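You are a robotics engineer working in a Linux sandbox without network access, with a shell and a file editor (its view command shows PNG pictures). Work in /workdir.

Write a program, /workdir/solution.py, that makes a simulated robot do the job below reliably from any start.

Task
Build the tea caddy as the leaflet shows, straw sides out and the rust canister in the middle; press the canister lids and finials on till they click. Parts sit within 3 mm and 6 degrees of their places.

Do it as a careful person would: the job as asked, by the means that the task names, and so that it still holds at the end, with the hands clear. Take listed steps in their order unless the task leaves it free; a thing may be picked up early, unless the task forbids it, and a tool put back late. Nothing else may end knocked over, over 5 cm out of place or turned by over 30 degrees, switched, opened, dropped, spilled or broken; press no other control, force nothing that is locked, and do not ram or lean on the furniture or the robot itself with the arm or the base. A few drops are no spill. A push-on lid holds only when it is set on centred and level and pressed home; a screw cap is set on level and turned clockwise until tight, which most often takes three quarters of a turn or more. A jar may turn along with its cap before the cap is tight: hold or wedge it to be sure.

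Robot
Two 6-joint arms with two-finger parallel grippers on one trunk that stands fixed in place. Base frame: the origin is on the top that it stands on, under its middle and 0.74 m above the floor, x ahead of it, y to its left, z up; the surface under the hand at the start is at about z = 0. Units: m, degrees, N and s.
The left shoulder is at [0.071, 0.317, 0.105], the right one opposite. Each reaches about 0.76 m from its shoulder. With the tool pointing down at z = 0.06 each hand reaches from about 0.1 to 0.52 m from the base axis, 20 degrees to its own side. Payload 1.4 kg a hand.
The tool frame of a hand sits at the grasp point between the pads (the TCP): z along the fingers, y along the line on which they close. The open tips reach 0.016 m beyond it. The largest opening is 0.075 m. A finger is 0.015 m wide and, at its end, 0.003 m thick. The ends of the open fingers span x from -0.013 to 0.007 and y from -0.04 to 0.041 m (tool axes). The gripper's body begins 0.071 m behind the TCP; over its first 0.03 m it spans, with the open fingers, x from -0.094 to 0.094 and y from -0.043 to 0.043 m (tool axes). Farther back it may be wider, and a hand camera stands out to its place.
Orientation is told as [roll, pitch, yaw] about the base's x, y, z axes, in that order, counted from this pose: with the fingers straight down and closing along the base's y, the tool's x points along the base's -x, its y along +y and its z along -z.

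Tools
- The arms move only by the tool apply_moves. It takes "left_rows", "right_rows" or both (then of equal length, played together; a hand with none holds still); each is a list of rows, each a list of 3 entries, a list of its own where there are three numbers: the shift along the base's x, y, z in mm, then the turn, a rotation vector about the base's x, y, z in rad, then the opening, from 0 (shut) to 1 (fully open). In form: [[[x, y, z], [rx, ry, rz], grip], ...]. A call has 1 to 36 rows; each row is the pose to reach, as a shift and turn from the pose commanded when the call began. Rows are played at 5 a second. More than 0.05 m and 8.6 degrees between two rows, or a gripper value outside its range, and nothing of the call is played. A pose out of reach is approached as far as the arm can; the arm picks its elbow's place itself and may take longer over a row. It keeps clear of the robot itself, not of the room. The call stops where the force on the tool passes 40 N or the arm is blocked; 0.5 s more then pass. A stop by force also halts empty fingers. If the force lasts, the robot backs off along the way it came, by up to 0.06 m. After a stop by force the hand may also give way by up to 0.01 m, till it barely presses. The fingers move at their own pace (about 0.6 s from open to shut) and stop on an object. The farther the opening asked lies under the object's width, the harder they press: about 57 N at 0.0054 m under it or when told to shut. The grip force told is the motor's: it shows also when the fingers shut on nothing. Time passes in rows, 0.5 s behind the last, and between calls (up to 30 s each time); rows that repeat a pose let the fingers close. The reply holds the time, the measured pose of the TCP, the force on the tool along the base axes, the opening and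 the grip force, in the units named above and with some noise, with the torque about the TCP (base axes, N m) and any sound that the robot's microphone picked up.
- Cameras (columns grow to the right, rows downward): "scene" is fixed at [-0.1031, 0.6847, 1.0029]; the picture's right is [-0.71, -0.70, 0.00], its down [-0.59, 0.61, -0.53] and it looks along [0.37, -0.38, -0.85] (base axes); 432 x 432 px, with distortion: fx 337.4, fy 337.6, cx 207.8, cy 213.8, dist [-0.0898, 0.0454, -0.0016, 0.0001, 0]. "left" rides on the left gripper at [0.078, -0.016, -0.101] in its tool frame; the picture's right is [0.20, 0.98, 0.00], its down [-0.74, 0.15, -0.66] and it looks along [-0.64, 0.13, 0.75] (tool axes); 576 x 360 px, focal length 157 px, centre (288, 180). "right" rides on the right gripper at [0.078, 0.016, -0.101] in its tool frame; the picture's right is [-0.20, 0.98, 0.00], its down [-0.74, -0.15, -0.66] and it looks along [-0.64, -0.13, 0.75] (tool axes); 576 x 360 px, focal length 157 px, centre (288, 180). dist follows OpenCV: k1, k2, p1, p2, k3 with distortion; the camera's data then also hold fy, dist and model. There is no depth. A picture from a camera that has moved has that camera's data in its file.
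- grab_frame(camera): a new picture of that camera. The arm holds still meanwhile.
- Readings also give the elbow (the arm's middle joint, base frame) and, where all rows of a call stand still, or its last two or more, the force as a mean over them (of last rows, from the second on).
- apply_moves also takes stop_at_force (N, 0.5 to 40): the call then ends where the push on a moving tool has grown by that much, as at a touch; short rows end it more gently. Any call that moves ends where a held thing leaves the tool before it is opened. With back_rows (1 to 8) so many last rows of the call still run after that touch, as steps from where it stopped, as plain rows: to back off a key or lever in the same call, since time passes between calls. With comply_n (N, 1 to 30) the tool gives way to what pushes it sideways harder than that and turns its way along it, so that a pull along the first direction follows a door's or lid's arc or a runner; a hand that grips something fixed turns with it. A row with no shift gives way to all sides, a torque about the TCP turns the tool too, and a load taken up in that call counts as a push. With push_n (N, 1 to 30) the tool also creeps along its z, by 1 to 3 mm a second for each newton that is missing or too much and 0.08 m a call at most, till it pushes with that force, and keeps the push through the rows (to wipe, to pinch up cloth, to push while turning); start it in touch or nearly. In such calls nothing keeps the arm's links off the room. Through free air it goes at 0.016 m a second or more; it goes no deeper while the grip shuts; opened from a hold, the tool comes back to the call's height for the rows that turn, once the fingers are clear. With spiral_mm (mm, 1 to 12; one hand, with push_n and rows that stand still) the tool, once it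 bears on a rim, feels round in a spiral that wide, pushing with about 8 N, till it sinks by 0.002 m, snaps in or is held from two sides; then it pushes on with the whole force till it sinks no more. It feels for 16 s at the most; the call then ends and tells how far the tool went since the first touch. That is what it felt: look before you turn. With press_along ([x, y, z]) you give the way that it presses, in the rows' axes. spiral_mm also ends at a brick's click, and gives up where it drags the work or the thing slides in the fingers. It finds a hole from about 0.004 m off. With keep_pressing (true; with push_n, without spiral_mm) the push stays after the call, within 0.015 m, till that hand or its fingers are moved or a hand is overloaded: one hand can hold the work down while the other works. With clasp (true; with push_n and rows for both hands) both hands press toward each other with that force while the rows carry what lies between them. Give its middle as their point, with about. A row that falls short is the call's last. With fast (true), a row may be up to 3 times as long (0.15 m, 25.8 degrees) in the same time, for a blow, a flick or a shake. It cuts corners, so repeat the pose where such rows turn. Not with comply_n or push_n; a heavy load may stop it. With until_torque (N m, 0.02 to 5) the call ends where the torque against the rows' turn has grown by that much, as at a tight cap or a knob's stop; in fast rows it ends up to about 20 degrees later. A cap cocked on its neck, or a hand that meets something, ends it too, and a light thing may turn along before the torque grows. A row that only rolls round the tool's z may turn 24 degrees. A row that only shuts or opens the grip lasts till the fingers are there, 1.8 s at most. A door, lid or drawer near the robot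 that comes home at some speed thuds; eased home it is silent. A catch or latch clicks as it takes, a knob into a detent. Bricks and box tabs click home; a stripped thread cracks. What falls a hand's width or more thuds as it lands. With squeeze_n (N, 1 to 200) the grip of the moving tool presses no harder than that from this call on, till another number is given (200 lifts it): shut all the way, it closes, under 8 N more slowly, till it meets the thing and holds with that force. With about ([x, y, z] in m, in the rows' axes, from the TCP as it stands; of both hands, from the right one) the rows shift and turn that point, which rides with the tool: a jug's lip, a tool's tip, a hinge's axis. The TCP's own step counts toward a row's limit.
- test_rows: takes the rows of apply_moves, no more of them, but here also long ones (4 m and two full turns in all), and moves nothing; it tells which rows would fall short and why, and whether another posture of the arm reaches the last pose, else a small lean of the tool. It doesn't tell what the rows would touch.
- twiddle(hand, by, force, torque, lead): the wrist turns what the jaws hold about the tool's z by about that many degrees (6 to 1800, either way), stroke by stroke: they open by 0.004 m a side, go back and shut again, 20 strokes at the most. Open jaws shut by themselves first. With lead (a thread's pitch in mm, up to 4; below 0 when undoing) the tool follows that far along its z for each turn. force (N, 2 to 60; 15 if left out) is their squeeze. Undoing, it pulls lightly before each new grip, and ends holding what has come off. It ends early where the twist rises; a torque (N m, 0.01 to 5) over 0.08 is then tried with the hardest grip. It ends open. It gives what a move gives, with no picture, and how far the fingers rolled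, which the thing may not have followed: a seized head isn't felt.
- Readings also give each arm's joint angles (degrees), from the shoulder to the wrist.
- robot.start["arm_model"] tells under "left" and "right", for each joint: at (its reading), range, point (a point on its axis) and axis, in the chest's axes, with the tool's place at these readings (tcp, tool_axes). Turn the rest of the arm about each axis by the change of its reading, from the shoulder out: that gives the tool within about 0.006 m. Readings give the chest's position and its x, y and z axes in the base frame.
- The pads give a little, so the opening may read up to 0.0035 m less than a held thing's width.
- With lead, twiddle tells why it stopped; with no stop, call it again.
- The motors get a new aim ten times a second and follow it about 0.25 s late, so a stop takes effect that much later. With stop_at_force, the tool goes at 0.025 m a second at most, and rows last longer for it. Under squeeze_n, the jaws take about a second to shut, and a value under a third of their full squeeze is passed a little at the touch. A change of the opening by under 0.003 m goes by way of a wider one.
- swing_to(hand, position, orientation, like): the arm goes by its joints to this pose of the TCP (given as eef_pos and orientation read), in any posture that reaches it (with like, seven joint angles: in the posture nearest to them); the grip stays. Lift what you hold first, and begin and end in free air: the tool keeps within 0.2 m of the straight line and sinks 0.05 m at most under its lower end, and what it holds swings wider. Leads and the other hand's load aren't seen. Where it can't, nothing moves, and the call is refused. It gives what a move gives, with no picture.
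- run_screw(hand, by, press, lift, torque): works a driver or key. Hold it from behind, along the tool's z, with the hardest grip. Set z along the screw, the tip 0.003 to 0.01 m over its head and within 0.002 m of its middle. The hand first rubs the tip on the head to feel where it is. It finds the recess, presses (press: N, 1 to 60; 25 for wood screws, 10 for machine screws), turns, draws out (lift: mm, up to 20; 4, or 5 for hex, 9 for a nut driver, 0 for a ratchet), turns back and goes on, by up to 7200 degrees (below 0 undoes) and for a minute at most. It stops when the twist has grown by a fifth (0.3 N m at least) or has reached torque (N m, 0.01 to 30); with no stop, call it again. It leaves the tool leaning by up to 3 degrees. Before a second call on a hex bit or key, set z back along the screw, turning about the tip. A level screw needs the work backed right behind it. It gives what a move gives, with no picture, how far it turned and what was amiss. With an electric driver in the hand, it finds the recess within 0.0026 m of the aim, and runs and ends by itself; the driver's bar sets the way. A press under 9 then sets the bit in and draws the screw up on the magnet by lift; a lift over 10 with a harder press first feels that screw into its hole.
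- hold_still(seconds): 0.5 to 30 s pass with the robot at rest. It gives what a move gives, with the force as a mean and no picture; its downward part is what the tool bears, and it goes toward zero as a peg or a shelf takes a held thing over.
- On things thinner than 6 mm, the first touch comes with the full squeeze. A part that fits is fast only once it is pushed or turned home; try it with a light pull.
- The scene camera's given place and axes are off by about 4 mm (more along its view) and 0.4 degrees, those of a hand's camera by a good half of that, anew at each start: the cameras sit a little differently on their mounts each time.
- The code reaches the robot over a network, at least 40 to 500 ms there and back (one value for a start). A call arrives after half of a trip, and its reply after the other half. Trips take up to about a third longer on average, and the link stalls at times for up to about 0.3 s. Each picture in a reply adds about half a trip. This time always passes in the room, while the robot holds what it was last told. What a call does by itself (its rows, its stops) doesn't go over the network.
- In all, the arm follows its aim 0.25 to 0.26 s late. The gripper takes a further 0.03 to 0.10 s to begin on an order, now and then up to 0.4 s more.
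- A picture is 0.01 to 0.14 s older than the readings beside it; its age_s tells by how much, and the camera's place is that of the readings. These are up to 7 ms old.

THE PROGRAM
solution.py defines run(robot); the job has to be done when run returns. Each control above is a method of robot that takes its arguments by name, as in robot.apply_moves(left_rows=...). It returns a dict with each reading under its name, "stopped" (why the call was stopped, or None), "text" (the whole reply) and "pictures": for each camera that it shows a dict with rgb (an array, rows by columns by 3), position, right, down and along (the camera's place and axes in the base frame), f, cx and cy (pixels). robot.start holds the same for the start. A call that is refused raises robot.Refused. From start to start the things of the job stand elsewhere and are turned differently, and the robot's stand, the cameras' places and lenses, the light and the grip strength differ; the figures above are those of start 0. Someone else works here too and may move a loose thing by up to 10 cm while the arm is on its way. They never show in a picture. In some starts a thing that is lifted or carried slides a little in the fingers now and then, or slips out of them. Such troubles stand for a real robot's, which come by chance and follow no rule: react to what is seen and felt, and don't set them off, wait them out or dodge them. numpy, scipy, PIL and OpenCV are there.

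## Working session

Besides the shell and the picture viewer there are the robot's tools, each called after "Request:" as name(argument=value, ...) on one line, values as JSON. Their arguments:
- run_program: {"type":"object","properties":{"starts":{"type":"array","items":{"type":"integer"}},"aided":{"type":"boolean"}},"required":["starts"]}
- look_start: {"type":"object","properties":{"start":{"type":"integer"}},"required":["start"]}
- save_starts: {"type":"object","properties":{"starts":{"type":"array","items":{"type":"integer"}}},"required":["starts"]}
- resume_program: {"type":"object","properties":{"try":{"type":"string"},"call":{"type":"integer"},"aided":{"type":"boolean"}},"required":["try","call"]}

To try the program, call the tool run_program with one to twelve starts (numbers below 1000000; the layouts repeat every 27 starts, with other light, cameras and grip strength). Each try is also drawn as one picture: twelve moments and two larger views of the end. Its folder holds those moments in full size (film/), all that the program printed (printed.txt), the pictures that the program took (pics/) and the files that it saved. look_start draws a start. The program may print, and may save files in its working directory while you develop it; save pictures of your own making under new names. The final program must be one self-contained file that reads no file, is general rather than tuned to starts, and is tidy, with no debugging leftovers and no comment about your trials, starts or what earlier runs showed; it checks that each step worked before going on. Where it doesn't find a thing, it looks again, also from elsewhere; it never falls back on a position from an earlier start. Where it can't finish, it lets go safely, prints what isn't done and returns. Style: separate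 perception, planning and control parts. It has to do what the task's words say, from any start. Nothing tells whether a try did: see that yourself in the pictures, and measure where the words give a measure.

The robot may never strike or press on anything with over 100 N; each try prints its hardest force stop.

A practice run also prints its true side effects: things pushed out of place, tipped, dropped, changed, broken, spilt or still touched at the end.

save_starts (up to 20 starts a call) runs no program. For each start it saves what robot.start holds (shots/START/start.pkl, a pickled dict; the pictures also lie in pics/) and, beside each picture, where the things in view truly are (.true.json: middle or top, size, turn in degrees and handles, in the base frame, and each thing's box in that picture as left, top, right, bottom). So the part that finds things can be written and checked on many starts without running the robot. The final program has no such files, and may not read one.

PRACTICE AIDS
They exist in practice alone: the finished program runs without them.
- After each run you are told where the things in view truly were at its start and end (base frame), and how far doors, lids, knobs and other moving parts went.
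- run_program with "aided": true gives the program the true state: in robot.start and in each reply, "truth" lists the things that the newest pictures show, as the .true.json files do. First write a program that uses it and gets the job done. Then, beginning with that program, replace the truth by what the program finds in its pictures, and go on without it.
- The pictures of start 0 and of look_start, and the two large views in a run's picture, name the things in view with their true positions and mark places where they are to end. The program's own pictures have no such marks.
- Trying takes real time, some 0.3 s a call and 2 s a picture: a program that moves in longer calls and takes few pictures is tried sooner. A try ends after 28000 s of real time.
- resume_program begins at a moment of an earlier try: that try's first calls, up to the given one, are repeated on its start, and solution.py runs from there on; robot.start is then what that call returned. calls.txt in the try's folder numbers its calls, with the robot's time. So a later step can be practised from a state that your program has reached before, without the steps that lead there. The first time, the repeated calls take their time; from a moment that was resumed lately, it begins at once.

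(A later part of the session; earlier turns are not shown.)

```bash
cd /workdir; cat src/i_arm.py; cat src/e_scene.py
```

```text
# =============================================================================
# Control: one arm
# =============================================================================

class Trouble(Exception):
    """A step did not go as planned."""


class Hopeless(Trouble):
    """Trying again will not help."""


class Lost(Trouble):
    def __init__(self, thing):
        super().__init__("the " + thing.kind.name + " is not where it was")
        self.thing = thing


class Arm:
    """Moves one arm to true poses. Its joints are springs with friction, so each is aimed a little beyond its goal."""
    FRICTION = np.array([0.17, 0.28, 0.22, 0.2, 0.2, 0.2]) * DEG
    STIFFNESS = np.array([80, 80, 80, 10, 10, 10])

    def __init__(self, robot, scene, side):
        self.robot, self.scene, self.side, self.hand = robot, scene, side, scene.hands[side]
        self.aim, self.droop, self.short, self.snapshot = self.hand.angles, np.zeros(6), False, None
        self.opening, self.load, self.clicked, self.reply = OPEN, None, False, robot.start

    def call(self, control, **arguments):
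        """Uses one of the robot's controls, and listens for a click."""
        try:
            reply = control(**arguments)
        except self.robot.Refused as refusal:
            raise Trouble("the robot refused a call: %s" % refusal) from refusal
        self.clicked |= bool(re.search("^heard.*(snap|click)", reply["text"], re.MULTILINE))
        return reply

    @property
    def force(self):
        return np.array(self.reply[self.side + "_force"])

    def play(self, aims):
        """Commands these joint angles, one to a row. Tells whether all rows were played."""
        aims = list(np.clip(aims, self.hand.chain.low, self.hand.chain.high))
        aims = list(joined(self.hand, [self.aim, aims[0]], 0.04, 8 * DEG)[1:-1]) + aims
        for first in range(0, len(aims), 36):
            start, *poses = self.hand.chain.forward([self.aim, *aims[first:first + 36]])[0]
            rows = [[list(step[:3] / MM), list(step[3:]), self.opening / OPEN] for step in (gap(start, pose) for pose in poses)]
            self.reply = self.call(self.robot.apply_moves, **{self.side + "_rows": rows})
            self.scene.follow(self.hand, self.hand.read(self.reply))
            self.aim, self.short = aims[first + len(rows) - 1], "out of reach" in self.reply["text"]
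            halted = self.reply["stopped"] or (self.short and abs(self.aim - self.droop - self.hand.angles).max() > 5 * DEG)
            if "would meet" in self.reply["text"]:
                self.hand.refused.append(self.hand.angles)
            if halted or self.short:
                trace("halted %s %s" % (self.reply["stopped"], self.short and self.reply["text"].split("out of reach")[1][35:130].split("\n")[0]))
                self.aim = self.hand.angles + self.droop
            if self.load and self.hand.width < 0.4 * self.load.width:
                raise Lost(self.let_go())
            if halted:
                return False
        return True

    def let_go(self):
        """Notes that the hand is empty, and gives what it held."""
        thing, self.load = self.load, None
        return self.scene.put(thing, thing.pose, spreads(0.6, 1, 1, 1.5))

    def trace(self, path, free=True):
        """Takes the joints' readings along a path. In free air, what they miss at the end is allowed for from then on."""
        aims, lag, last = [], np.zeros(6), self.hand.angles
        for angles in path:
            lag, last = np.clip(lag + 1.5 * (angles - last), -self.FRICTION, self.FRICTION), angles
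            aims.append(angles + self.droop + lag)
        done = self.play(aims)
        if done and free and not self.short:
            miss = np.clip(path[-1] - self.hand.angles, -2 * DEG, 2 * DEG)
            self.droop = np.clip(self.droop + 0.8 * miss - 0.55 * np.clip(miss, -0.3 * DEG, 0.3 * DEG), -5 * DEG, 5 * DEG)
        return done

    def room(self, extra=()):
        return Room(self.scene, self.hand, max(self.opening, self.hand.width), self.load, extra=extra)

    def travel(self, goal, extra=()):
        """Goes to a posture by a way that keeps clear of things."""
        others = [piece for hand in self.scene.hands.values() if hand is not self.hand for piece in body_of(hand, hand.angles)]
        corners = self.room([*others, *extra]).way_to(goal)
        if corners is None:
            self.hand.refused.append(goal)
            raise Trouble("no clear way for the " + self.side + " arm")
        path = [goal][:len(corners) < 2]
        for leg in zip(corners, corners[1:]):
            path += [*joined(self.hand, leg, 0.03, 7 * DEG)[1:], leg[1]]
        if not self.trace(path):
            raise Trouble("the " + self.side + " arm was stopped on its way")

    def reach(self, pose, height=0.0):
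        """Travels to a pose, or to the posture at this height above it."""
        self.travel(self.room().lofted(self.hand.angles_for(pose)[0][0], height))

    def rise(self, height):
        """Draws the hand straight up to this height."""
        room = self.room()
        levels = np.arange(height, self.hand.pose[2, 3], -0.02)[::-1]
        if len(levels):
            corners = [self.hand.angles] + [room.lofted(self.hand.angles, level) for level in levels]
            self.trace(joined(self.hand, corners, 0.022, 7 * DEG)[1:])

    def lift(self, height):
        """Draws the hand straight up by this much, or as far as the arm reaches."""
        path, margins = self.hand.angles_for(straight(self.hand.pose, raised(self.hand.pose, height), 0.008))
        path = path[np.minimum.accumulate(margins) > -1.5 * DEG]
        if len(path):
            self.trace(path)

    def slide(self, pose, step=0.008, free=True):
        """Goes to a pose in a straight line."""
        path, margins = self.hand.angles_for(straight(self.hand.pose, pose, step))
        if margins.min() < -1.5 * DEG:
            raise Trouble("out of the " + self.side + " arm's reach")
        if not self.trace(path, free):
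            raise Trouble("the " + self.side + " arm was stopped")

    def settle(self, pose, tolerance, points=((0, 0, 0),), tries=4, free=True):
        """Goes to a pose, and tries again while one of these points of the tool misses its place."""
        for _ in range(tries):
            misses = (apply(pose, points) - apply(self.hand.pose, points)) * (1, 1, 0.4)
            if np.linalg.norm(misses, axis=1).max() < tolerance and size(gap(self.hand.pose, pose)[3:]) < DEG:
                break
            self.slide(pose, 0.004, free)

    def press(self, force, point, angles=None):
        """Bears straight down at a point with this force, from this posture or the present one."""
        angles = self.hand.angles if angles is None else angles
        torques = np.r_[0, 0, -force, np.cross(point, (0, 0, -force))] @ self.hand.slopes[:, Hand.OFFSET]
        aim = angles + self.droop + torques / self.STIFFNESS
        self.play(np.vstack([joined(self.hand, [self.aim, aim], 0.005, 1.5 * DEG)[1:], aim]))

    def grip(self, opening):
        self.opening = float(np.clip(opening, 0, OPEN))
        self.play([self.aim])

    def open_around(self, width):
        """Opens the fingers off a thing of this width. If they jam between other things, they close a little again."""
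        self.opening = min(width + 2 * Options.GAP, OPEN)
        self.play([self.hand.angles + self.droop] * 2)
        if self.hand.width < self.opening - 2 * MM:
            trace("jammed %.1f" % (self.hand.width / MM))
            self.grip(max(self.hand.width - 2 * MM, width + 0.5 * MM))

    def look(self):
        picture = Picture(self.call(self.robot.grab_frame, camera=self.side)["pictures"][self.side], self.hand)
        self.hand.grey = picture.grey
        return picture


# =============================================================================
# Perception: where everything is, as one Kalman filter over the things and the arms' errors
# =============================================================================

def spreads(level, height, tilt, yaw):
    """Standard deviations of a pose, given in mm and degrees."""
    return np.array([level * MM, level * MM, height * MM, tilt * DEG, tilt * DEG, yaw * DEG])


def in_grip(forward, across, downward, pivoting, twisting):
    """Standard deviations of a held thing's pose in its hand's `hanging` axes; it pivots about the line between the pads."""
    return np.array([forward * MM, across * MM, downward * MM, twisting * DEG, pivoting * DEG, twisting * DEG])


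ON_TABLE = spreads(3, 0.05, 0.03, 2)
IN_RACK = spreads(0.7, 0.2, 0.5, 0.5)


class Thing:
    """A shape with a place: on the table, on another thing or in a hand."""

    def __init__(self, kind=None, local=np.eye(4), parent=None):
        self.kind, self.shape, self.local, self.parent = kind, kind and kind.shape, local, parent
        self.slot, self.seen, self.showing, self.quality, self.width = None, None, 0, 0.0, 0.0

    @property
    def pose(self):
        return self.parent.pose @ self.local if self.parent else self.local

    @property
    def held(self):
        return isinstance(self.parent, Hand)

    @property
    def edge_on(self):
        """Whether a held thing is so thin that its hand's camera sees too little of it to tell how it has slid."""
        return self.width < 0.006

    @property
    def root(self):
        """The thing at the bottom of the pile that this one is part of."""
        return self.parent.root if isinstance(self.parent, Thing) else self

    def sway(self, count):
        """How the filter's errors move this thing, told about the origin."""
        slopes = self.parent.sway(count) if self.parent else np.zeros((6, count))
        if self.slot:
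            slopes[:, self.slot] += in_axes(self.pose)
        return slopes

    def correct(self, step):
        self.local = self.local @ stepped(step)


class Hand:
    """Where a hand truly is: its reading, put right for the joints' offsets, sag and play and for the base's lean."""
    OFFSET, SAG, PLAY, BASE, STRAY = (slice(6 * i, 6 * i + 6) for i in range(5))
    MASSES = 1.3, 1.0, 0.45, 0.4, 0.7
    STRAY_SPREAD = spreads(0.6, 0.6, 0.13, 0.15)

    def __init__(self, start, side):
        self.side, self.chain, self.slot, self.grey = side, Chain(start, side), None, np.full(3, 1 / 3)
        self.values, self.refused = np.zeros(30), []
        self.values[self.SAG] = np.array([0, 0.04, 0.06, 0.27, 0.55, 0.3]) * DEG
        self.values[self.PLAY] = np.array([-0.1, 0, 0, 0, -0.02, -0.04]) * DEG
        self.spread = np.r_[np.array([1, 1.2, 1.2, 2.5, 2.5, 2.5]) * DEG, np.array([0.01, 0.03, 0.06, 0.15, 0.3, 0.4]) * DEG,
                            np.full(6, 0.05 * DEG), spreads(4, 3, 0.8, 0.3), self.STRAY_SPREAD]
        self.reading, self.gripper = (self.chain.rest, np.zeros(6), OPEN), Thing(parent=self)
        self.take(self.read(start))
        shot = start["pictures"][side]
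        lens = frame(Rotation.from_matrix(np.transpose([shot["right"], shot["down"], shot["along"]])).as_matrix(),
                     shot["position"])
        self.camera = Thing(None, inverse(self.told) @ lens, self)
        self.nominal = self.values.copy(), self.camera.local

    def forget(self):
        """Goes back to the robot's own model."""
        self.values, self.camera.local = self.nominal[0].copy(), self.nominal[1]
        self.correct(0)

    def read(self, reply):
        """The joint angles, the side of its play that each joint lies on, and the opening."""
        turned = Rotation.from_euler("xyz", reply[self.side + "_orientation"], degrees=True).as_matrix()
        angles = self.chain.solve(frame(turned @ FINGERS_DOWN, reply[self.side + "_eef_pos"]))[0][0]
        sides = np.clip(self.reading[1] + (angles - self.reading[0]) / (0.2 * DEG), -1, 1)
        return angles, sides, reply[self.side + "_gripper_width"]

    def take(self, reading):
        self.reading = reading
        self.angles, self.sides, self.width = reading
        self.gripper.shape = gripper(self.width / MM)
        self.told, self.load = self.chain.forward(self.angles)[0][0], self.loads(self.angles)[0]
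        self.correct(0)

    def loads(self, angles):
        """The torque of gravity on each joint."""
        tools, points, axes = self.chain.forward(angles)
        centres = np.concatenate([(points[:, 1:5] + points[:, 2:6]) / 2, (tools @ (0.008, 0, -0.09, 1))[:, None, :3]], 1)
        moments = np.cross(centres[:, None] - points[:, :, None], np.outer(self.MASSES, (0, 0, -9.8)))
        return (np.einsum("njmk,njk->njm", moments, axes) * np.triu(np.ones((6, 5)), -1)).sum(2)

    def bias(self, load):
        return self.values[self.OFFSET] + self.values[self.SAG] * load + self.values[self.PLAY] * self.sides

    def angles_for(self, poses):
        """The readings at which the hand truly has these poses, and how far they keep from the joints' ends."""
        poses = np.reshape(poses, (-1, 4, 4)).copy()
        poses[:, :3, :3] = turn(-self.values[self.STRAY][3:]) @ poses[:, :3, :3]
        poses[:, :3, 3] -= self.values[self.STRAY][:3]
        angles, margin = self.chain.solve(inverse(self.base) @ poses)
        angles = angles - self.bias(self.loads(angles))
        return angles, np.minimum(margin, self.chain.slack(angles))

    def poses_at(self, angles):
        """The true poses of the tool and places of the joints at these readings."""
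        angles = np.atleast_2d(angles)
        tools, points, _ = self.chain.forward(angles + self.bias(self.loads(angles)))
        tools = self.base @ tools
        tools[:, :3, 3] += self.values[self.STRAY][:3]
        return tools, apply(self.base, points)

    def correct(self, step):
        self.values = self.values + step
        self.base = nudged(upright(*self.chain.foot), self.values[self.BASE]) @ upright(*-self.chain.foot)
        tool, points, axes = (a[0] for a in self.chain.forward(self.angles + self.bias(self.load)))
        self.pose = nudged(self.base @ tool, self.values[self.STRAY])
        points, axes = apply(self.base, points), axes @ self.base[:3, :3].T
        screws = np.vstack([np.cross(points, axes).T, axes.T])
        self.slopes = np.hstack([screws, screws * self.load, screws * self.sides,
                                 pivot(np.r_[self.chain.foot, 0]), pivot(self.pose[:3, 3])])

    @property
    def hanging(self):
        """Axes between the pads, with y along their line and z as near to downward as may be."""
        across = self.pose[:3, 1]
        forward = unit(np.cross(across, (0, 0, -1)))
        return frame(np.transpose([forward, across, np.cross(forward, across)]), apply(self.pose, (0, 0, 0.006)))

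    def sway(self, count):
        slopes = np.zeros((6, count))
        slopes[:, self.slot] = self.slopes
        return slopes


def agreement(things):
    """How much of these things the last picture showed where it was expected, less how much it did not."""
    return sum(thing.showing * (1 if thing.seen else -1) for thing in things if thing.seen is not None)


class Scene:
    def __init__(self, start):
        self.doubt, self.members, self.things, self.walls = np.zeros((0, 0)), [], [], []
        self.hands = {side: Hand(start, side) for side in ("left", "right")}
        self.distrust_hands()

    def distrust_hands(self):
        for hand in self.hands.values():
            self.restart(hand, np.diag(hand.spread ** 2))
            self.restart(hand.camera, np.diag(spreads(2, 2, 0.3, 0.3) ** 2))

    def restart(self, member, doubt):
        """Forgets what is known of a member's error, and gives it this covariance."""
        if member.slot is None:
            member.slot = slice(len(self.doubt), len(self.doubt) + len(doubt))
            self.doubt = np.pad(self.doubt, (0, len(doubt)))
            self.members.append(member)
        self.doubt[member.slot], self.doubt[:, member.slot] = 0, 0
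        self.doubt[member.slot, member.slot] = doubt

    def put(self, thing, pose, spread, parent=None, axes=None):
        """Takes the thing to be at this pose, with these deviations along the given axes, and to ride on parent."""
        thing.parent, thing.local = parent, inverse(parent.pose) @ pose if parent else pose
        self.restart(thing, covariance(pose, spread, axes))
        if thing not in self.things:
            self.things.append(thing)
        return thing

    def loosen(self, thing, spread, axes=None):
        """Allows for the thing having shifted by about this much."""
        self.doubt[thing.slot, thing.slot] += covariance(thing.pose, spread, axes)

    def follow(self, hand, reading):
        """Takes a hand's new reading. The error that its model leaves fades as the joints turn."""
        moved = size(reading[0] - hand.angles)
        kept = np.exp(-(moved + min(20 * moved, 0.03)) / 0.5)
        stray = np.arange(len(self.doubt))[hand.slot][hand.STRAY]
        self.doubt[stray] *= kept
        self.doubt[:, stray] *= kept
        self.doubt[stray, stray] += (1 - kept ** 2) * hand.STRAY_SPREAD ** 2
        hand.values[hand.STRAY] *= kept
        hand.take(reading)

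    def riding_on(self, root):
        return [thing for thing in self.things if thing.root is root]

    def missed(self, root):
        """Whether most of what the last picture should have shown of a pile was not there."""
        return agreement(self.riding_on(root)) < 0

    def gone(self, picture, root):
        """Whether a pile was missed, and bare table or nothing like it shows in its place."""
        pile, bodies = self.riding_on(root), self.bodies(picture)
        covered = np.isin(picture.owners([(b.pose, b.shape) for b in bodies], 3), [bodies.index(thing) for thing in pile])
        bare = np.linalg.norm(picture.tint[::3, ::3, :2], axis=-1)[covered] < 0.1
        trace("bare %.3f best %.2f" % (bare.mean(), max(thing.quality for thing in pile if thing.seen is not None)))
        return bare.sum() > 0.04 * len(bare) or all(thing.quality < 0.2 for thing in pile if thing.seen is not None)

    def bodies(self, picture):
        return self.things + [picture.hand.gripper]

    def outline(self, picture, thing):
        bodies = self.bodies(picture)
        return Outline(picture, picture.hand.camera.pose, [(b.pose, b.shape) for b in bodies], bodies.index(thing))

    def observe(self, picture, things=None):
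        """Fits things to a picture, the largest first, and notes in each thing's `seen` whether it was there."""
        self.follow(picture.hand, picture.reading)
        lens = inverse(picture.hand.camera.pose)
        spots = {thing: apply(lens @ thing.pose, thing.shape.centre) for thing in things or self.things
                 if thing.kind is not LEAFLETS}
        for thing in sorted(spots, key=lambda t: -t.shape.radius / size(spots[t])):
            large = thing.shape.radius / size(spots[thing]) * picture.focal
            thing.seen = self.fit(picture, thing) if large > 4 and picture.shows(spots[thing], -large) else None
        picture.agreement = agreement(spots)
        self.locate(picture)

    def review(self, pictures, things=None):
        """Fits things to earlier pictures."""
        readings = {hand: hand.reading for hand in self.hands.values()}
        for picture in pictures:
            if things is None:
                self.observe(picture, [picture.hand.gripper])
            self.observe(picture, things)
        for picture in pictures:
            self.locate(picture)
        for hand, reading in readings.items():
            self.follow(hand, reading)

    def locate(self, picture):
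        """Notes in a picture where its camera and its own gripper were."""
        self.follow(picture.hand, picture.reading)
        picture.camera = picture.hand.camera.pose
        picture.own = [(body.pose, body.shape) for body in self.bodies(picture) if body.parent is picture.hand]

    def retry(self, picture, thing, loose, spread, axes=None):
        """Fits a thing that was missed once more, supposing that `loose` has shifted. Only a plainly better fit counts."""
        doubt, quality = self.doubt.copy(), thing.quality
        self.loosen(loose, spread, axes)
        if self.fit(picture, thing, max(0.5 * thing.kind.clarity, quality + 0.12)):
            thing.seen = True
        else:
            self.doubt, thing.quality = doubt, quality
        return thing.seen

    def fit(self, picture, thing, least=0.38):
        """Whether the thing is about where it is thought to be; None if too little of it is in view."""
        camera, count = picture.hand.camera, len(self.doubt)
        outline, view = self.outline(picture, thing), inverse(camera.pose) @ thing.pose
        thing.showing = outline.bold.sum()
        if thing.showing < 8:
            return None
        slopes = np.linalg.solve(in_axes(thing.pose), thing.sway(count) - camera.sway(count))
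        linked = self.doubt @ slopes.T
        doubt = slopes @ linked + 1e-12 * np.eye(6)
        step, blur = np.zeros(6), outline.blur(view, doubt)
        if blur > 2.5:
            step = grope([(outline, view)], doubt, blur)[0]
            bodies, shift = self.bodies(picture), thing.pose @ stepped(step) @ inverse(thing.pose)
            placed = [(shift @ body.pose if body is thing or not (body.held or thing.held) else body.pose, body.shape)
                      for body in bodies]
            outline = Outline(picture, camera.pose, placed, bodies.index(thing))
            if outline.bold.sum() < 8:
                return None
        reaches = np.minimum((4, 3, 2, 1.5), max(1.5, 1 + 2.5 * blur))
        step, information, share = outline.fit(view, doubt, step, reaches, 1.0 if thing.held else 0.2)
        pull, contrast = np.linalg.solve(doubt, step), outline.contrast((view @ stepped(step))[None], 2)[0]
        thing.quality = (share + contrast) / 2
        thing.last = dict(share=share, contrast=contrast, chi=step @ pull, blur=blur, n=int(outline.bold.sum()))
        if share < 0.45 or thing.quality < least or step @ pull > 40 or (blur > 2.5 and contrast < 0.3):
            return False
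        self.doubt -= linked @ np.linalg.solve(information @ doubt + np.eye(6), information @ linked.T)
        self.doubt = (self.doubt + self.doubt.T) / 2
        errors = linked @ pull
        for member in self.members:
            member.correct(errors[member.slot])
        return True
```

```bash
cd /workdir; cat src/h_plan.py; cat src/b_thekinds.py; cat dev/tr.py
```

```text
# =============================================================================
# Planning: which hand takes which part, how, and to where
# =============================================================================

class Seat:
    """A place for a part. catches are the heights (mm) above it at which the part may snag on its way down."""

    def __init__(self, kind, local, catches, on=None, clicks=False):
        self.kind, self.local, self.catches, self.on, self.clicks = kind, local, np.array(catches) * MM, on, clicks
        self.part, self.done = None, False

    @property
    def base(self):
        return self.on and self.on.part

    @property
    def pose(self):
        return self.base.pose @ self.local if self.on else self.local

    @property
    def entry(self):
        """Where the part should be as it meets its first catch, but at the seat's height."""
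        return self.pose

    @property
    def hover(self):
        return max(self.catches, default=0.005) + 0.007


class Grooves(Seat):
    """The seat of a panel, which follows the mouths of the grooves in its two posts."""

    def __init__(self, kind, local, on, posts):
        super().__init__(kind, local, [59.5], on)
        self.posts = sorted(posts, key=lambda post: size(post.local[:3, 3] - local[:3, 3]))[:2]

    @property
    def entry(self):
        if not all(post.part for post in self.posts):
            return self.pose
        mouths = np.array([inverse(self.pose) @ post.part.pose @ POSTS.turns @ (0.0105, 0, 0.0595, 1) for post in self.posts])[..., :3]
        mouths = np.where(mouths[..., 2:] > 0.03, mouths, 1)
        a, b = sorted((m[np.linalg.norm(m, axis=1).argmin(), :2] for m in mouths), key=lambda mouth: mouth[0])
        return self.pose @ upright(*(a + b) / 2, 0, np.arctan2(*(b - a)[::-1]))


def caddy(plinth):
    """The leaflet's steps, each a name and the seats that it fills in any order."""
    def at(x, y, z, yaw=0):
        return upright(x * MM, y * MM, z * MM, yaw * DEG)

    ground = Seat(PLINTHS, np.eye(4), [])
    ground.part = plinth
    rings = [Seat(kind, at(*ring, 17.7), [2.9], ground) for kind, ring in zip(CANISTERS, RINGS)]
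    posts = [Seat(POSTS, at(*rod, 17.7), [78.3, 56.3], ground) for rod in RODS]
    sides = [Grooves(PANELS[half], at(x, y, 17.7, yaw), ground, posts)
             for half, x, y, yaw in ((71, 0, -50, 0), (41, 80, 0, 90), (71, 0, 50, 180), (41, -80, 0, 270))]
    collar = Seat(COLLARS, at(0, 0, 77.5), [18.5], ground)
    return [("canisters", [ring]) for ring in rings] + [
        ("canister lids", [Seat(CAPS, at(0, 0, 37.3), [5.2], ring, clicks=True) for ring in rings]),
        ("posts", posts), ("panels", sides), ("collar", [collar]),
        ("finials", [Seat(FINIALS, at(*rod, 87.7), [8.3], ground, clicks=True) for rod in RODS]),
        ("sunburst lid", [Seat(SUNBURSTS, at(0, 0, 3.5), [6.5], collar)])]


class Move:
    """One hand takes a thing where it is so wide, with the tool at `grip` in its axes, and sets it down at the seat."""

    def __init__(self, cost, side, thing, grip, width, seat):
        self.cost, self.side, self.thing, self.grip, self.width, self.seat = cost, side, thing, grip, width, seat


NO_MOVE = Move(np.inf, None, None, None, 0, None)
DETOUR = 3.0


def withdrawn(tools, height, pose):
    """Poses of the tool raised by this height; from a thing whose pose is on the table, a leaning tool also draws back."""
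    tools = raised(tools, height)
    tools[..., :2, 3] -= tools[..., :2, 2] * height * (pose[2, 3] < 0.003)
    return tools


class Options:
    """What it costs each hand to be at a thing in some pose, for each of the thing's turns and grips."""
    RISE, BERTH, GAP = 0.035, 0.007, 0.0035

    def __init__(self, scene, kind, pose, way_out, spare, without, fussy=1.0, held=None):
        grips, widths, extra = (kind.grips, kind.widths, kind.costs) if not held \
            else (inverse(held.local)[None], np.array([held.width]), np.zeros(1))
        meant = pose @ kind.turns[:, None] @ grips
        tools, lean = off_the_table(meant), np.arccos(np.clip(-meant[..., 2, 2], -1, 1))
        fit = (lean < 62 * DEG) & (abs(tools[..., 2, 1]) < 0.3) & (tools[..., 2, 3] < meant[..., 2, 3] + 6 * MM)
        self.costs = {}
        for hand in [held.parent] if held else scene.hands.values():
            costs = self.costs[hand.side] = np.full(lean.shape, np.inf)
            for width in np.unique(widths[fit.any(0)]):
                chosen, room = fit & (widths == width), Room(scene, hand, width + 2 * spare, without=without)
                costs[chosen] = self.strain(room, [way_out(tools[chosen], share) for share in (0, 0.5, 1)], spare, bool(held))
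            costs += fussy * ((lean / (28 * DEG)) ** 2 + extra / 2)

    @staticmethod
    def strain(room, stages, spare, forced):
        """The cost of being near the joints' ends and near things, at the worst of these stages of the tool."""
        stages = [room.hand.angles_for(tools) for tools in stages]
        slack = np.min([margin for _, margin in stages], 0) / DEG
        clear, fine = np.full(len(slack), -np.inf), slack > (-0.7 if forced else 0)
        if fine.any():
            clear[fine] = np.min([room.clearance(angles[fine]) for angles, _ in stages], 0) / MM
        cost = (stages[0][0][:, 5] / (160 * DEG)) ** 2 + np.maximum(0, 2 - slack / 4) + 3 * np.maximum(0, 1.5 - slack)
        cost += np.maximum(0, min(spare / MM, 5) - clear) + 4 * np.maximum(0, 0.5 - clear)
        return np.where(clear > -4, cost + room.reluctance(stages[0][0]), np.inf)

    @classmethod
    def to_take(cls, scene, thing, pose, without=()):
        return cls(scene, thing.kind, pose, lambda tools, share: withdrawn(tools, share * cls.RISE, pose),
                   cls.BERTH, [thing, *without])

    @classmethod
    def to_set(cls, scene, seat, without=(), held=None):
        return cls(scene, seat.kind, seat.pose, lambda tools, share: raised(tools, share * max(seat.hover, cls.RISE)),
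                   cls.GAP, without, 3.5 if seat.on else 1.0, held)

    @property
    def handiest(self):
        return min(self.costs, key=lambda side: self.costs[side].min())

    @property
    def least(self):
        return self.costs[self.handiest].min()


def best_move(thing, taking, seat, setting):
    moves, kind = [], thing.kind
    for side, first in taking.costs.items():
        total = first.min(0) + setting.costs[side].min(0)
        grip = total.argmin()
        moves.append(Move(total[grip], side, thing, kind.turns[first[:, grip].argmin()] @ kind.grips[grip], kind.widths[grip], seat))
    return min(moves, key=cost_of)


def cost_of(move):
    return move.cost


def best_spin(scene, held, seat):
    """How a held thing is best turned at a seat, in the seat's axes; None if its hand cannot put it there."""
    costs = Options.to_set(scene, seat, [held], held).costs[held.parent.side][:, 0]
    return held.kind.turns[costs.argmin()] if np.isfinite(costs.min()) else None


def free_places(scene, thing, sides):
    """Poses on the open table, among the other things, that suit these hands, the handiest first."""
    others = [(other.pose, other.shape) for other in scene.things if other is not thing]
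    others += [(np.eye(4), MAST)] + [(upright(*hand.chain.foot), FOOT) for hand in scene.hands.values()]
    table = cv2.convexHull(np.float32([pose[:2, 3] for pose, _ in others]))
    spots = [spot for spot in itertools.product(np.arange(0.14, 0.7, 0.02), np.arange(-0.5, 0.8, 0.02))
             if cv2.pointPolygonTest(table, spot, False) > 0]
    spots.sort(key=lambda spot: sum(abs(size(spot - scene.hands[side].chain.foot) - 0.28) for side in sides))
    turned = [upright(yaw=yaw * DEG) for yaw in range(0, 360, 30)]
    ways = turned[:1 if thing.kind.round else 12 // (thing.kind.turns[:, 2, 2] > 0).sum()]
    if abs(thing.pose[2, 2]) < 0.5 and len(thing.kind.rests) > 1:
        ways = ways + [way @ thing.kind.rests[1].pose for way in turned]
    for need in (0.045, 0.02):
        used = []
        for spot in spots[:200]:
            if all(size(np.subtract(spot, other)) > 0.05 for other in used):
                poses = [upright(*spot) @ way for way in ways]
                poses = [pose for pose in poses if room_around(pose, thing.shape, others) > need]
                used += [spot] if poses else []
                yield from poses


def relay(scene, thing, taking, seat, setting):
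    """The best move of a thing to a free place, costed together with its way on from there to the seat.

    A thing that lies may be laid down again, to be stood up from there.
    """
    best, standing = NO_MOVE, None
    for pose in itertools.islice(free_places(scene, thing, [taking.handiest, setting.handiest]), 40):
        stop, there = Seat(thing.kind, pose, []), Options.to_take(scene, thing, pose)
        first, onward = best_move(thing, taking, stop, there), best_move(thing, there, seat, setting).cost
        if pose[2, 2] > 0.5 and (not standing or onward < standing[0]):
            standing = onward, stop, there
        elif pose[2, 2] < 0.5 and standing:
            onward = min(onward, best_move(thing, there, *standing[1:]).cost + DETOUR + standing[0])
        first.cost += DETOUR + onward
        best = min(best, first, key=cost_of)
        if best.cost < taking.least + DETOUR + setting.least + 1.5:
            break
    return best


def unblocking(scene, thing, setting):
    """The best move that takes a loose part out of the way to a thing, costed together with what is then left to do."""
    def distance(other):
        return size(other.pose[:2, 3] - thing.pose[:2, 3])

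    loose = [other for other in scene.things if other is not thing and not other.parent and len(other.kind.grips) and distance(other) < 0.25]
    least = Options.to_take(scene, thing, thing.pose, loose).least
    for other in sorted(loose, key=distance, reverse=True):
        rest = [one for one in loose if one is not other]
        loose = rest if Options.to_take(scene, thing, thing.pose, rest).least < least + 3 else loose
    best = NO_MOVE
    for other in loose if np.isfinite(least) else ():
        taking = Options.to_take(scene, other, other.pose)
        for pose in itertools.islice(free_places(scene, other, [taking.handiest]), 10):
            move = best_move(other, taking, Seat(other.kind, pose, []), Options.to_take(scene, other, pose))
            move.cost += (1 + len(loose)) * DETOUR + least + setting.least
            best = min(best, move, key=cost_of)
    return best


def plan(scene, things, seats, whim, draws):
    """The best move of one of these things to one of these seats, or else a move that makes that easier.

    A whim above 0 shakes the costs, so that a move that has failed is not made again in just the same way.
    """
    takings = {thing: Options.to_take(scene, thing, thing.pose) for thing in things}
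    for options in takings.values():
        for costs in options.costs.values():
            costs += whim * (draws.random() + draws.random(costs.shape[1]) + draws.random((len(costs), 1)))
    settings = {seat: Options.to_set(scene, seat, [seat.part]) for seat in seats}
    pairs = [(thing, takings[thing], seat, settings[seat]) for thing in things for seat in seats if thing.kind is seat.kind]
    best = min([NO_MOVE] + [best_move(*pair) for pair in pairs], key=cost_of)
    for thing, taking, seat, setting in sorted(pairs, key=lambda pair: pair[1].least + pair[3].least):
        if taking.least + DETOUR + setting.least + 1 < best.cost:
            best = min(best, relay(scene, thing, taking, seat, setting), key=cost_of)
        if taking.least > 4 * DETOUR and 4 * DETOUR + setting.least < best.cost:
            best = min(best, unblocking(scene, thing, setting), key=cost_of)
    return best if np.isfinite(best.cost) else None


class Pecks:
    """Chooses where to aim a part (x, y and turn, in its seat's axes), given where it did not go in."""

    def __init__(self, feet):
        draws, reach = np.random.default_rng(0), np.linalg.norm(feet, axis=1).max()
        self.errors = draws.normal(size=(900, 3)) * draws.choice([0.6, 1.0, 1.8], (900, 1)) * (MM, MM, 0.5 * DEG * (reach > 0))
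        self.errors[0], self.odds, self.feet = 0, np.ones(900), feet

    def apart(self, aims):
        """How far the worst of the part's feet is from its place, for each aim and each error that there may be."""
        shifts = np.reshape(aims, (-1, 1, 1, 3)) - self.errors[:, None]
        return np.linalg.norm(shifts[..., :2] + shifts[..., 2:] * self.feet[:, 1::-1] * (-1, 1), axis=-1).max(-1)

    def failed(self, landing):
        self.odds *= 1 - 0.9 * np.exp(-(self.apart(landing)[0] / (1.0 * MM)) ** 3)

    def best(self):
        if self.odds.min() == 1:
            return self.errors[0]
        return self.errors[(np.exp(-(self.apart(self.errors[:300]) / (1.1 * MM)) ** 2) @ self.odds).argmax()]


# =============================================================================
# Kinds of things: how they lie, and how they may be held
# =============================================================================

class Rest:
    """A way of lying on the table, with the heights (mm), turns (degrees) and stuffs by which to look for it."""

    def __init__(self, levels, yaws=(0,), pose=np.eye(4), stuffs=None):
        self.levels, self.yaws, self.pose, self.stuffs = np.array(levels) * MM, np.array(yaws) * DEG, pose, stuffs


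def lying(height, length, period):
    """The rest of a long thing on its side, its axis at this height (mm)."""
    return Rest([height, 1.5 * height], range(0, period, 12), frame(turn([0, np.pi / 2, 0]), (-length / 2 * MM, 0, height * MM)))


def off_the_table(tools):
    """Poses of the tool, raised so far that the fingers keep just clear of z = 0."""
    outline = np.array([(x * MM, 0, z * MM, 1) for z, *ends, _ in FINGER for x in ends])
    return raised(tools, np.maximum(0, 1.3 * MM - (tools[..., 2, :] @ outline.T).min(-1)))


def grips(width, point, depth, yaws=(0,), leans=range(-60, 61, 5), cost=0.0):
    """Ways to hold a thing where it is so wide, with this point between the pads, `depth` beyond the TCP (mm).

    Each is the tool's pose in the thing's axes, the width and a cost. The fingers stay above the thing's foot,
    except where they come square from the side, as to a thing that lies.
    """
    found = []
    for yaw, lean in itertools.product(yaws, leans):
        axes = turn([0, 0, yaw * DEG]) @ turn([0, lean * DEG, 0]) @ FINGERS_DOWN
        meant = frame(axes, (np.array(point) - axes[:, 2] * depth) * MM)
        pose = meant if lean in SQUARE_ON else off_the_table(meant)
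        found += [(pose, width * MM, cost)] if pose[2, 3] < meant[2, 3] + 5 * MM else []
    return found


SQUARE_ON = [*range(-90, -60, 5), *range(65, 95, 5)]


def spins(count):
    """The turns that leave a thing with so many equal sides as it was."""
    return [upright(yaw=2 * np.pi * i / count) for i in range(count)]


class Kind:
    """turns leave it as it was; clarity is how well its edges show at best; feet are the points that must find their places."""

    def __init__(self, name, shape, rests=(), turns=(np.eye(4),), holds=(), clarity=1.0, feet=((0, 0),)):
        self.name, self.shape, self.rests, self.clarity = name, shape, rests, clarity
        self.turns, self.round, self.feet = np.array(turns), len(turns) > 8, np.c_[np.array(feet), np.zeros(len(feet))] * MM
        self.grips, self.widths, self.costs = (np.array([hold[i] for hold in holds]) for i in range(3))


def canister_kind(name, stuff):
    return Kind(name + " canister", canister(stuff), [Rest([10, 25]), lying(20.2, 42, 360)], spins(24),
                grips(40.6, (0, 0, 27), 5) + grips(40.6, (0, 0, 24), 4, cost=0.4)
                + grips(40.6, (0, 0, 30), 11, leans=range(-60, -30, 5), cost=1.5)
                + grips(40.6, (0, 0, 21), 8, leans=SQUARE_ON, cost=1))


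def panel_kind(name, half):
    """A panel that has fallen flat is taken by its long edges and stood on its end, and from there set upright."""
    on_end = frame(turn([0, np.pi / 2, 0]), (-29.5 * MM, 0, half * MM))
    flat = [frame(turn([way * np.pi / 2, 0, 0]), (0, way * 29.5 * MM, 2.5 * MM)) for way in (1, -1)]
    rests = [Rest([58], range(0, 360, 5), stuffs={PAPER}), Rest([2 * half - 1], range(0, 360, 10), on_end, {PAPER}),
             Rest([5], range(0, 180, 6), flat[0], {BACK, PALE}), Rest([5], range(0, 180, 6), flat[1], {TEAL})]
    edgewise = [(inverse(pose) @ tool, width, cost) for pose in flat
                for tool, width, cost in grips(59, (half - 20, 0, 4), 12, (0, 180), range(-60, 61, 10))]
    return Kind(name + " panel", panel(half), rests, [np.eye(4), frame(turn([0, np.pi, 0]), (0, 0, 59 * MM))],
                grips(5, (0, 0, 50), 7, (0, 180)) + grips(5, (0, 0, 38), 2, (0, 180), cost=0.5) + edgewise,
                feet=[(-half, 0), (half, 0)])


END_OVER_END = frame(turn([np.pi, 0, 0]), (0, 0, 59.5 * MM))

PLINTHS = Kind("plinth", PLINTH, [Rest([15], range(0, 180, 10))], spins(2))
LEAFLETS = Kind("leaflet", LEAFLET, [Rest([4], range(-88, 89, 4))], clarity=0.8)
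RACKS = Kind("rack", RACK, [Rest([15], range(0, 180, 8))], spins(2))
CANISTERS = [canister_kind("teal", TEAL), canister_kind("rust", RUST), canister_kind("golden", GOLD)]
CAPS = Kind("canister lid", CAP, [Rest([7])], spins(24), grips(42, (0, 0, 5), 12))
POSTS = Kind("post", POST, [Rest([10, 30, 50], range(0, 90, 15)), lying(12, 59.5, 180)],
             spins(4) + [END_OVER_END @ spin for spin in spins(4)],
             grips(24, (0, 0, 42), 3) + grips(24, (0, 0, 27), 0, cost=0.5) + grips(24, (0, 0, 52), 11, cost=1.5)
             + grips(24, (0, 0, 30), 10, leans=SQUARE_ON, cost=1) + grips(24, (0, 0, 47), 12, leans=SQUARE_ON, cost=2)
             + grips(33, (0, 0, 47), 6, [45], range(-60, 0, 5), cost=4))
PANELS = {41: panel_kind("short", 41), 71: panel_kind("long", 71)}
SLOTS = [(PANELS[half], upright(0, y * MM, 5 * MM)) for half, y in ((41, -60), (41, -20), (71, 20), (71, 60))]
FULL_RACKS = Kind("rack of panels", as_one([(np.eye(4), RACK)] + [(pose, kind.shape) for kind, pose in SLOTS]),
                  [Rest([63], range(0, 360, 5), stuffs={PAPER})], clarity=0.7)
COLLARS = Kind("collar", COLLAR, [Rest([9], range(0, 180, 6))], spins(2), grips(26, (0, 51, 5), 12, (0, 180)), feet=RODS)
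FINIALS = Kind("finial", FINIAL, [Rest([8, 16]), lying(7.1, 22, 360)], spins(24),
               grips(14.4, (0, 0, 7), 10) + grips(14.4, (0, 0, 6), 12, leans=SQUARE_ON, cost=1))
SUNBURSTS = Kind("sunburst lid", SUNBURST, [Rest([11], range(0, 180, 8), stuffs={TEAL, BRASS})], spins(2),
                 grips(19.4, (0, 0, 24), 7, range(0, 180, 15), range(-60, 61, 10)), clarity=0.7)
# tracing, recording and checkpoints for development runs
import glob,core,pickle,copyreg,time,os,numpy as np,cv2,traceback
from core import *
from rec import Rec,log
from dv import overlay
np.set_printoptions(linewidth=220,suppress=True,precision=1,floatmode='fixed')
KINDS={k.name:k for k in [v for v in vars(core).values() if isinstance(v,Kind)]+CANISTERS+list(PANELS.values())}
def kind_named(n): return KINDS[n]
copyreg.pickle(Kind,lambda k:(kind_named,(k.name,)))
R=None; LAST={}; COUNT=[]
_look=Arm.look
def look(self): p=_look(self); LAST[self.side]=p; p.n=R.n; return p
Arm.look=look
def sd(sc,a,b):
    n=len(sc.doubt); J=np.linalg.solve(pivot(a.pose[:3,3]),a.sway(n)-b.sway(n)); return np.sqrt(np.diag(J@sc.doubt@J.T))*np.r_[[1000]*3,[1/DEG]*3]
def trace(tag,job=None,arm=None,thing=None,pose=None):
    U=np.r_[[1000]*3,[1/DEG]*3]
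    if tag=='checkpoint':
        rb={s:(a.robot,a.reply) for s,a in job.arms.items()}; P=job.pictures; job.pictures=[]; snaps={}
        for a in job.arms.values(): a.robot=None; snaps[a]=a.snapshot; a.snapshot=None; a.reply={k:v for k,v in a.reply.items() if k!='pictures'}
        pickle.dump(job,open(f'cp{R.n}.pkl','wb')); job.pictures=P; np.savetxt(f'cp{R.n}.key',key(R.last))
        for s,a in job.arms.items(): a.robot,a.reply=rb[s]; a.snapshot=snaps[a]
        log(f'== checkpoint {R.n} t={max(a.reply.get("time",0) for a in job.arms.values()):.0f} cpu={time.process_time():.0f} real={time.time()-T0:.0f}'); return
    if not tag: return
    if tag.startswith('TROUBLE'):
        COUNT.append(tag)
        if len(COUNT)>7 or time.time()-T0>2700: log(R.n,tag); raise Hopeless('dev guard')
    if tag=='move':
        m=arm; log('move',m and (m.side,m.thing.kind.name,(m.thing.pose[:3,3]*1000).round(),'to',(m.seat.pose[:3,3]*1000).round(),'relay'*(not m.seat.on),'cost %.1f lean %.0f'%(m.cost,np.degrees(np.arccos(-m.grip[2,2].clip(-1,1)))))); return
    if thing is None: log(R.n,tag); return
    if pose.shape==(6,): log(R.n,tag,pose*U); return
    h=arm.hand; e=gap(pose@thing.local,h.pose@thing.local) if arm.load is thing else gap(pose,h.pose); s=f'{R.n} {tag:9s} err {e*U} F {arm.force.round().astype(int)} w {h.width*1000:.1f}'
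    p=LAST.get(arm.side)
    if p is not None and p.n==R.n:
        L=getattr(thing,'last',{}); s+=f" seen {thing.seen} {L.get('share',0):.2f}/{L.get('contrast',0):.2f}/{L.get('chi',0):.0f}/n{L.get('n',0)}"
        if arm.load is thing: s+=f" {'S'*bool(getattr(p,'slid',0))}in {thing.local[:3,3]*1000} sd {sd(job.scene,thing,job.plinth)[:3]} pl {job.plinth.seen}"
        miss=[t.kind.name for t in job.scene.things if t.seen is False and size(t.pose[:3,3]-h.pose[:3,3])<.2]
        if miss: s+=' miss '+','.join(miss)
        os.makedirs('ov',exist_ok=True); cv2.imwrite(f'ov/{R.n:04d}.jpg',overlay(job.scene,p,4,apply(thing.pose,thing.shape.centre),70,[t for t in job.scene.bodies(p) if size(t.pose[:3,3]-h.pose[:3,3])<.2],f'{R.n} {tag}'),[1,92])
        pickle.dump((p.n,arm.side,p.camera,h.pose,h.width,[(t.kind.name,t.pose,t is arm.load) for t in job.scene.things]),open('views.pkl','ab'))
    else:
        t=arm.reply['text']; extra=[l for l in t.split('\n') if not any(l.startswith(k) for k in ('time','left_','right_','chest'))]
        if extra: s+=' | '+' / '.join(extra)[:260]
    log(s)
core.trace=trace
def key(r): return 1000*(np.r_[[*r['pictures'].values()][0]['position'],[*r['pictures'].values()][0]['along']] if 'taken' in r else np.r_[r['left_eef_pos'],r['right_eef_pos']])
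def refresh(job):
    for t in job.scene.things: t.shape=t.kind.shape
    new=caddy(job.plinth)
    for (_,A),(_,B) in zip(job.steps,new):
        for a,b in zip(A,B):
            b.part,b.done=a.part,a.done
            if a.done: a.part.local[2,3]+=b.local[2,3]-a.local[2,3]
    job.steps=new; fresh=Job.__new__(Job)
    for h in job.scene.hands.values(): h.__dict__.setdefault('refused',[])
    for a in job.arms.values(): a.__dict__.setdefault('snapshot',None)
    for k,v in dict(trouble=Trouble('x'),whim=0).items(): job.__dict__.setdefault(k,v)
def start(robot,then=None):
    global R,T0
    R=Rec(robot); T0=time.time()
    try:
        if robot.start.get('time',9)>1:
            ns=sorted(glob.glob('/workdir/runs/*/cp*.key'),reverse=True); f=min(ns,key=lambda f:round(size(np.loadtxt(f)-key(robot.start)),1))
            log('resuming',f); job=pickle.load(open(f[:-3]+'pkl','rb')); R.n=int(f.split('/cp')[1][:-4]); refresh(job)
            for a in job.arms.values(): a.robot=R
        else: job=Job(R)
        try:
            if not job.steps: job.survey()
            (then or Job.build)(job)
        except Trouble as e: log('GAVE UP',e)
        job.clear_away(); log('undone',job.left_undone()); print('undone',job.left_undone())
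    except Exception: log(traceback.format_exc()); print(traceback.format_exc()[-300:])
_li=Lost.__init__
Lost.__init__=lambda self,thing: Exception.__init__(self,thing) if isinstance(thing,str) else _li(self,thing)
def some(k):
    def then(job):
        n=k
        for _,seats in job.steps:
            while n and not all(s.done for s in seats): job.fill_one([s for s in seats if not s.done]); n-=1
    return then

def dropping(spots,k=1):
    """drop the next parts over these spots (None: a free place), then go on"""
    def then(job):
        orig=Job.set_down; left=list(spots); seen=[]
        def sd(self,arm,seat):
            if not left or arm.load in seen: return orig(self,arm,seat)
            spot=left.pop(0); seen.append(arm.load)
            if spot is None: spot=next(free_places(self.scene,arm.load,[arm.side]))[:2,3]
            elif isinstance(spot,str): spot=apply(self.plinth.pose,eval(spot))[:2]
            tool=arm.hand.pose.copy(); a=np.arctan2(*(spot-arm.hand.chain.foot)[::-1])-np.arctan2(*(tool[:2,3]-arm.hand.chain.foot)[::-1])
            tool=frame(turn([0,0,a])@tool[:3,:3],(*spot,0.1)); arm.reach(tool,0.17); log(R.n,'DROP at',arm.load.pose[:3,3]*1000)
            arm.opening=OPEN; arm.play([arm.aim,arm.aim+np.r_[.04,0,0,0,0,0],arm.aim+np.r_[.08,0,0,0,0,0]]); arm.grip(0)
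        Job.set_down=sd; some(k)(job)
    return then
```

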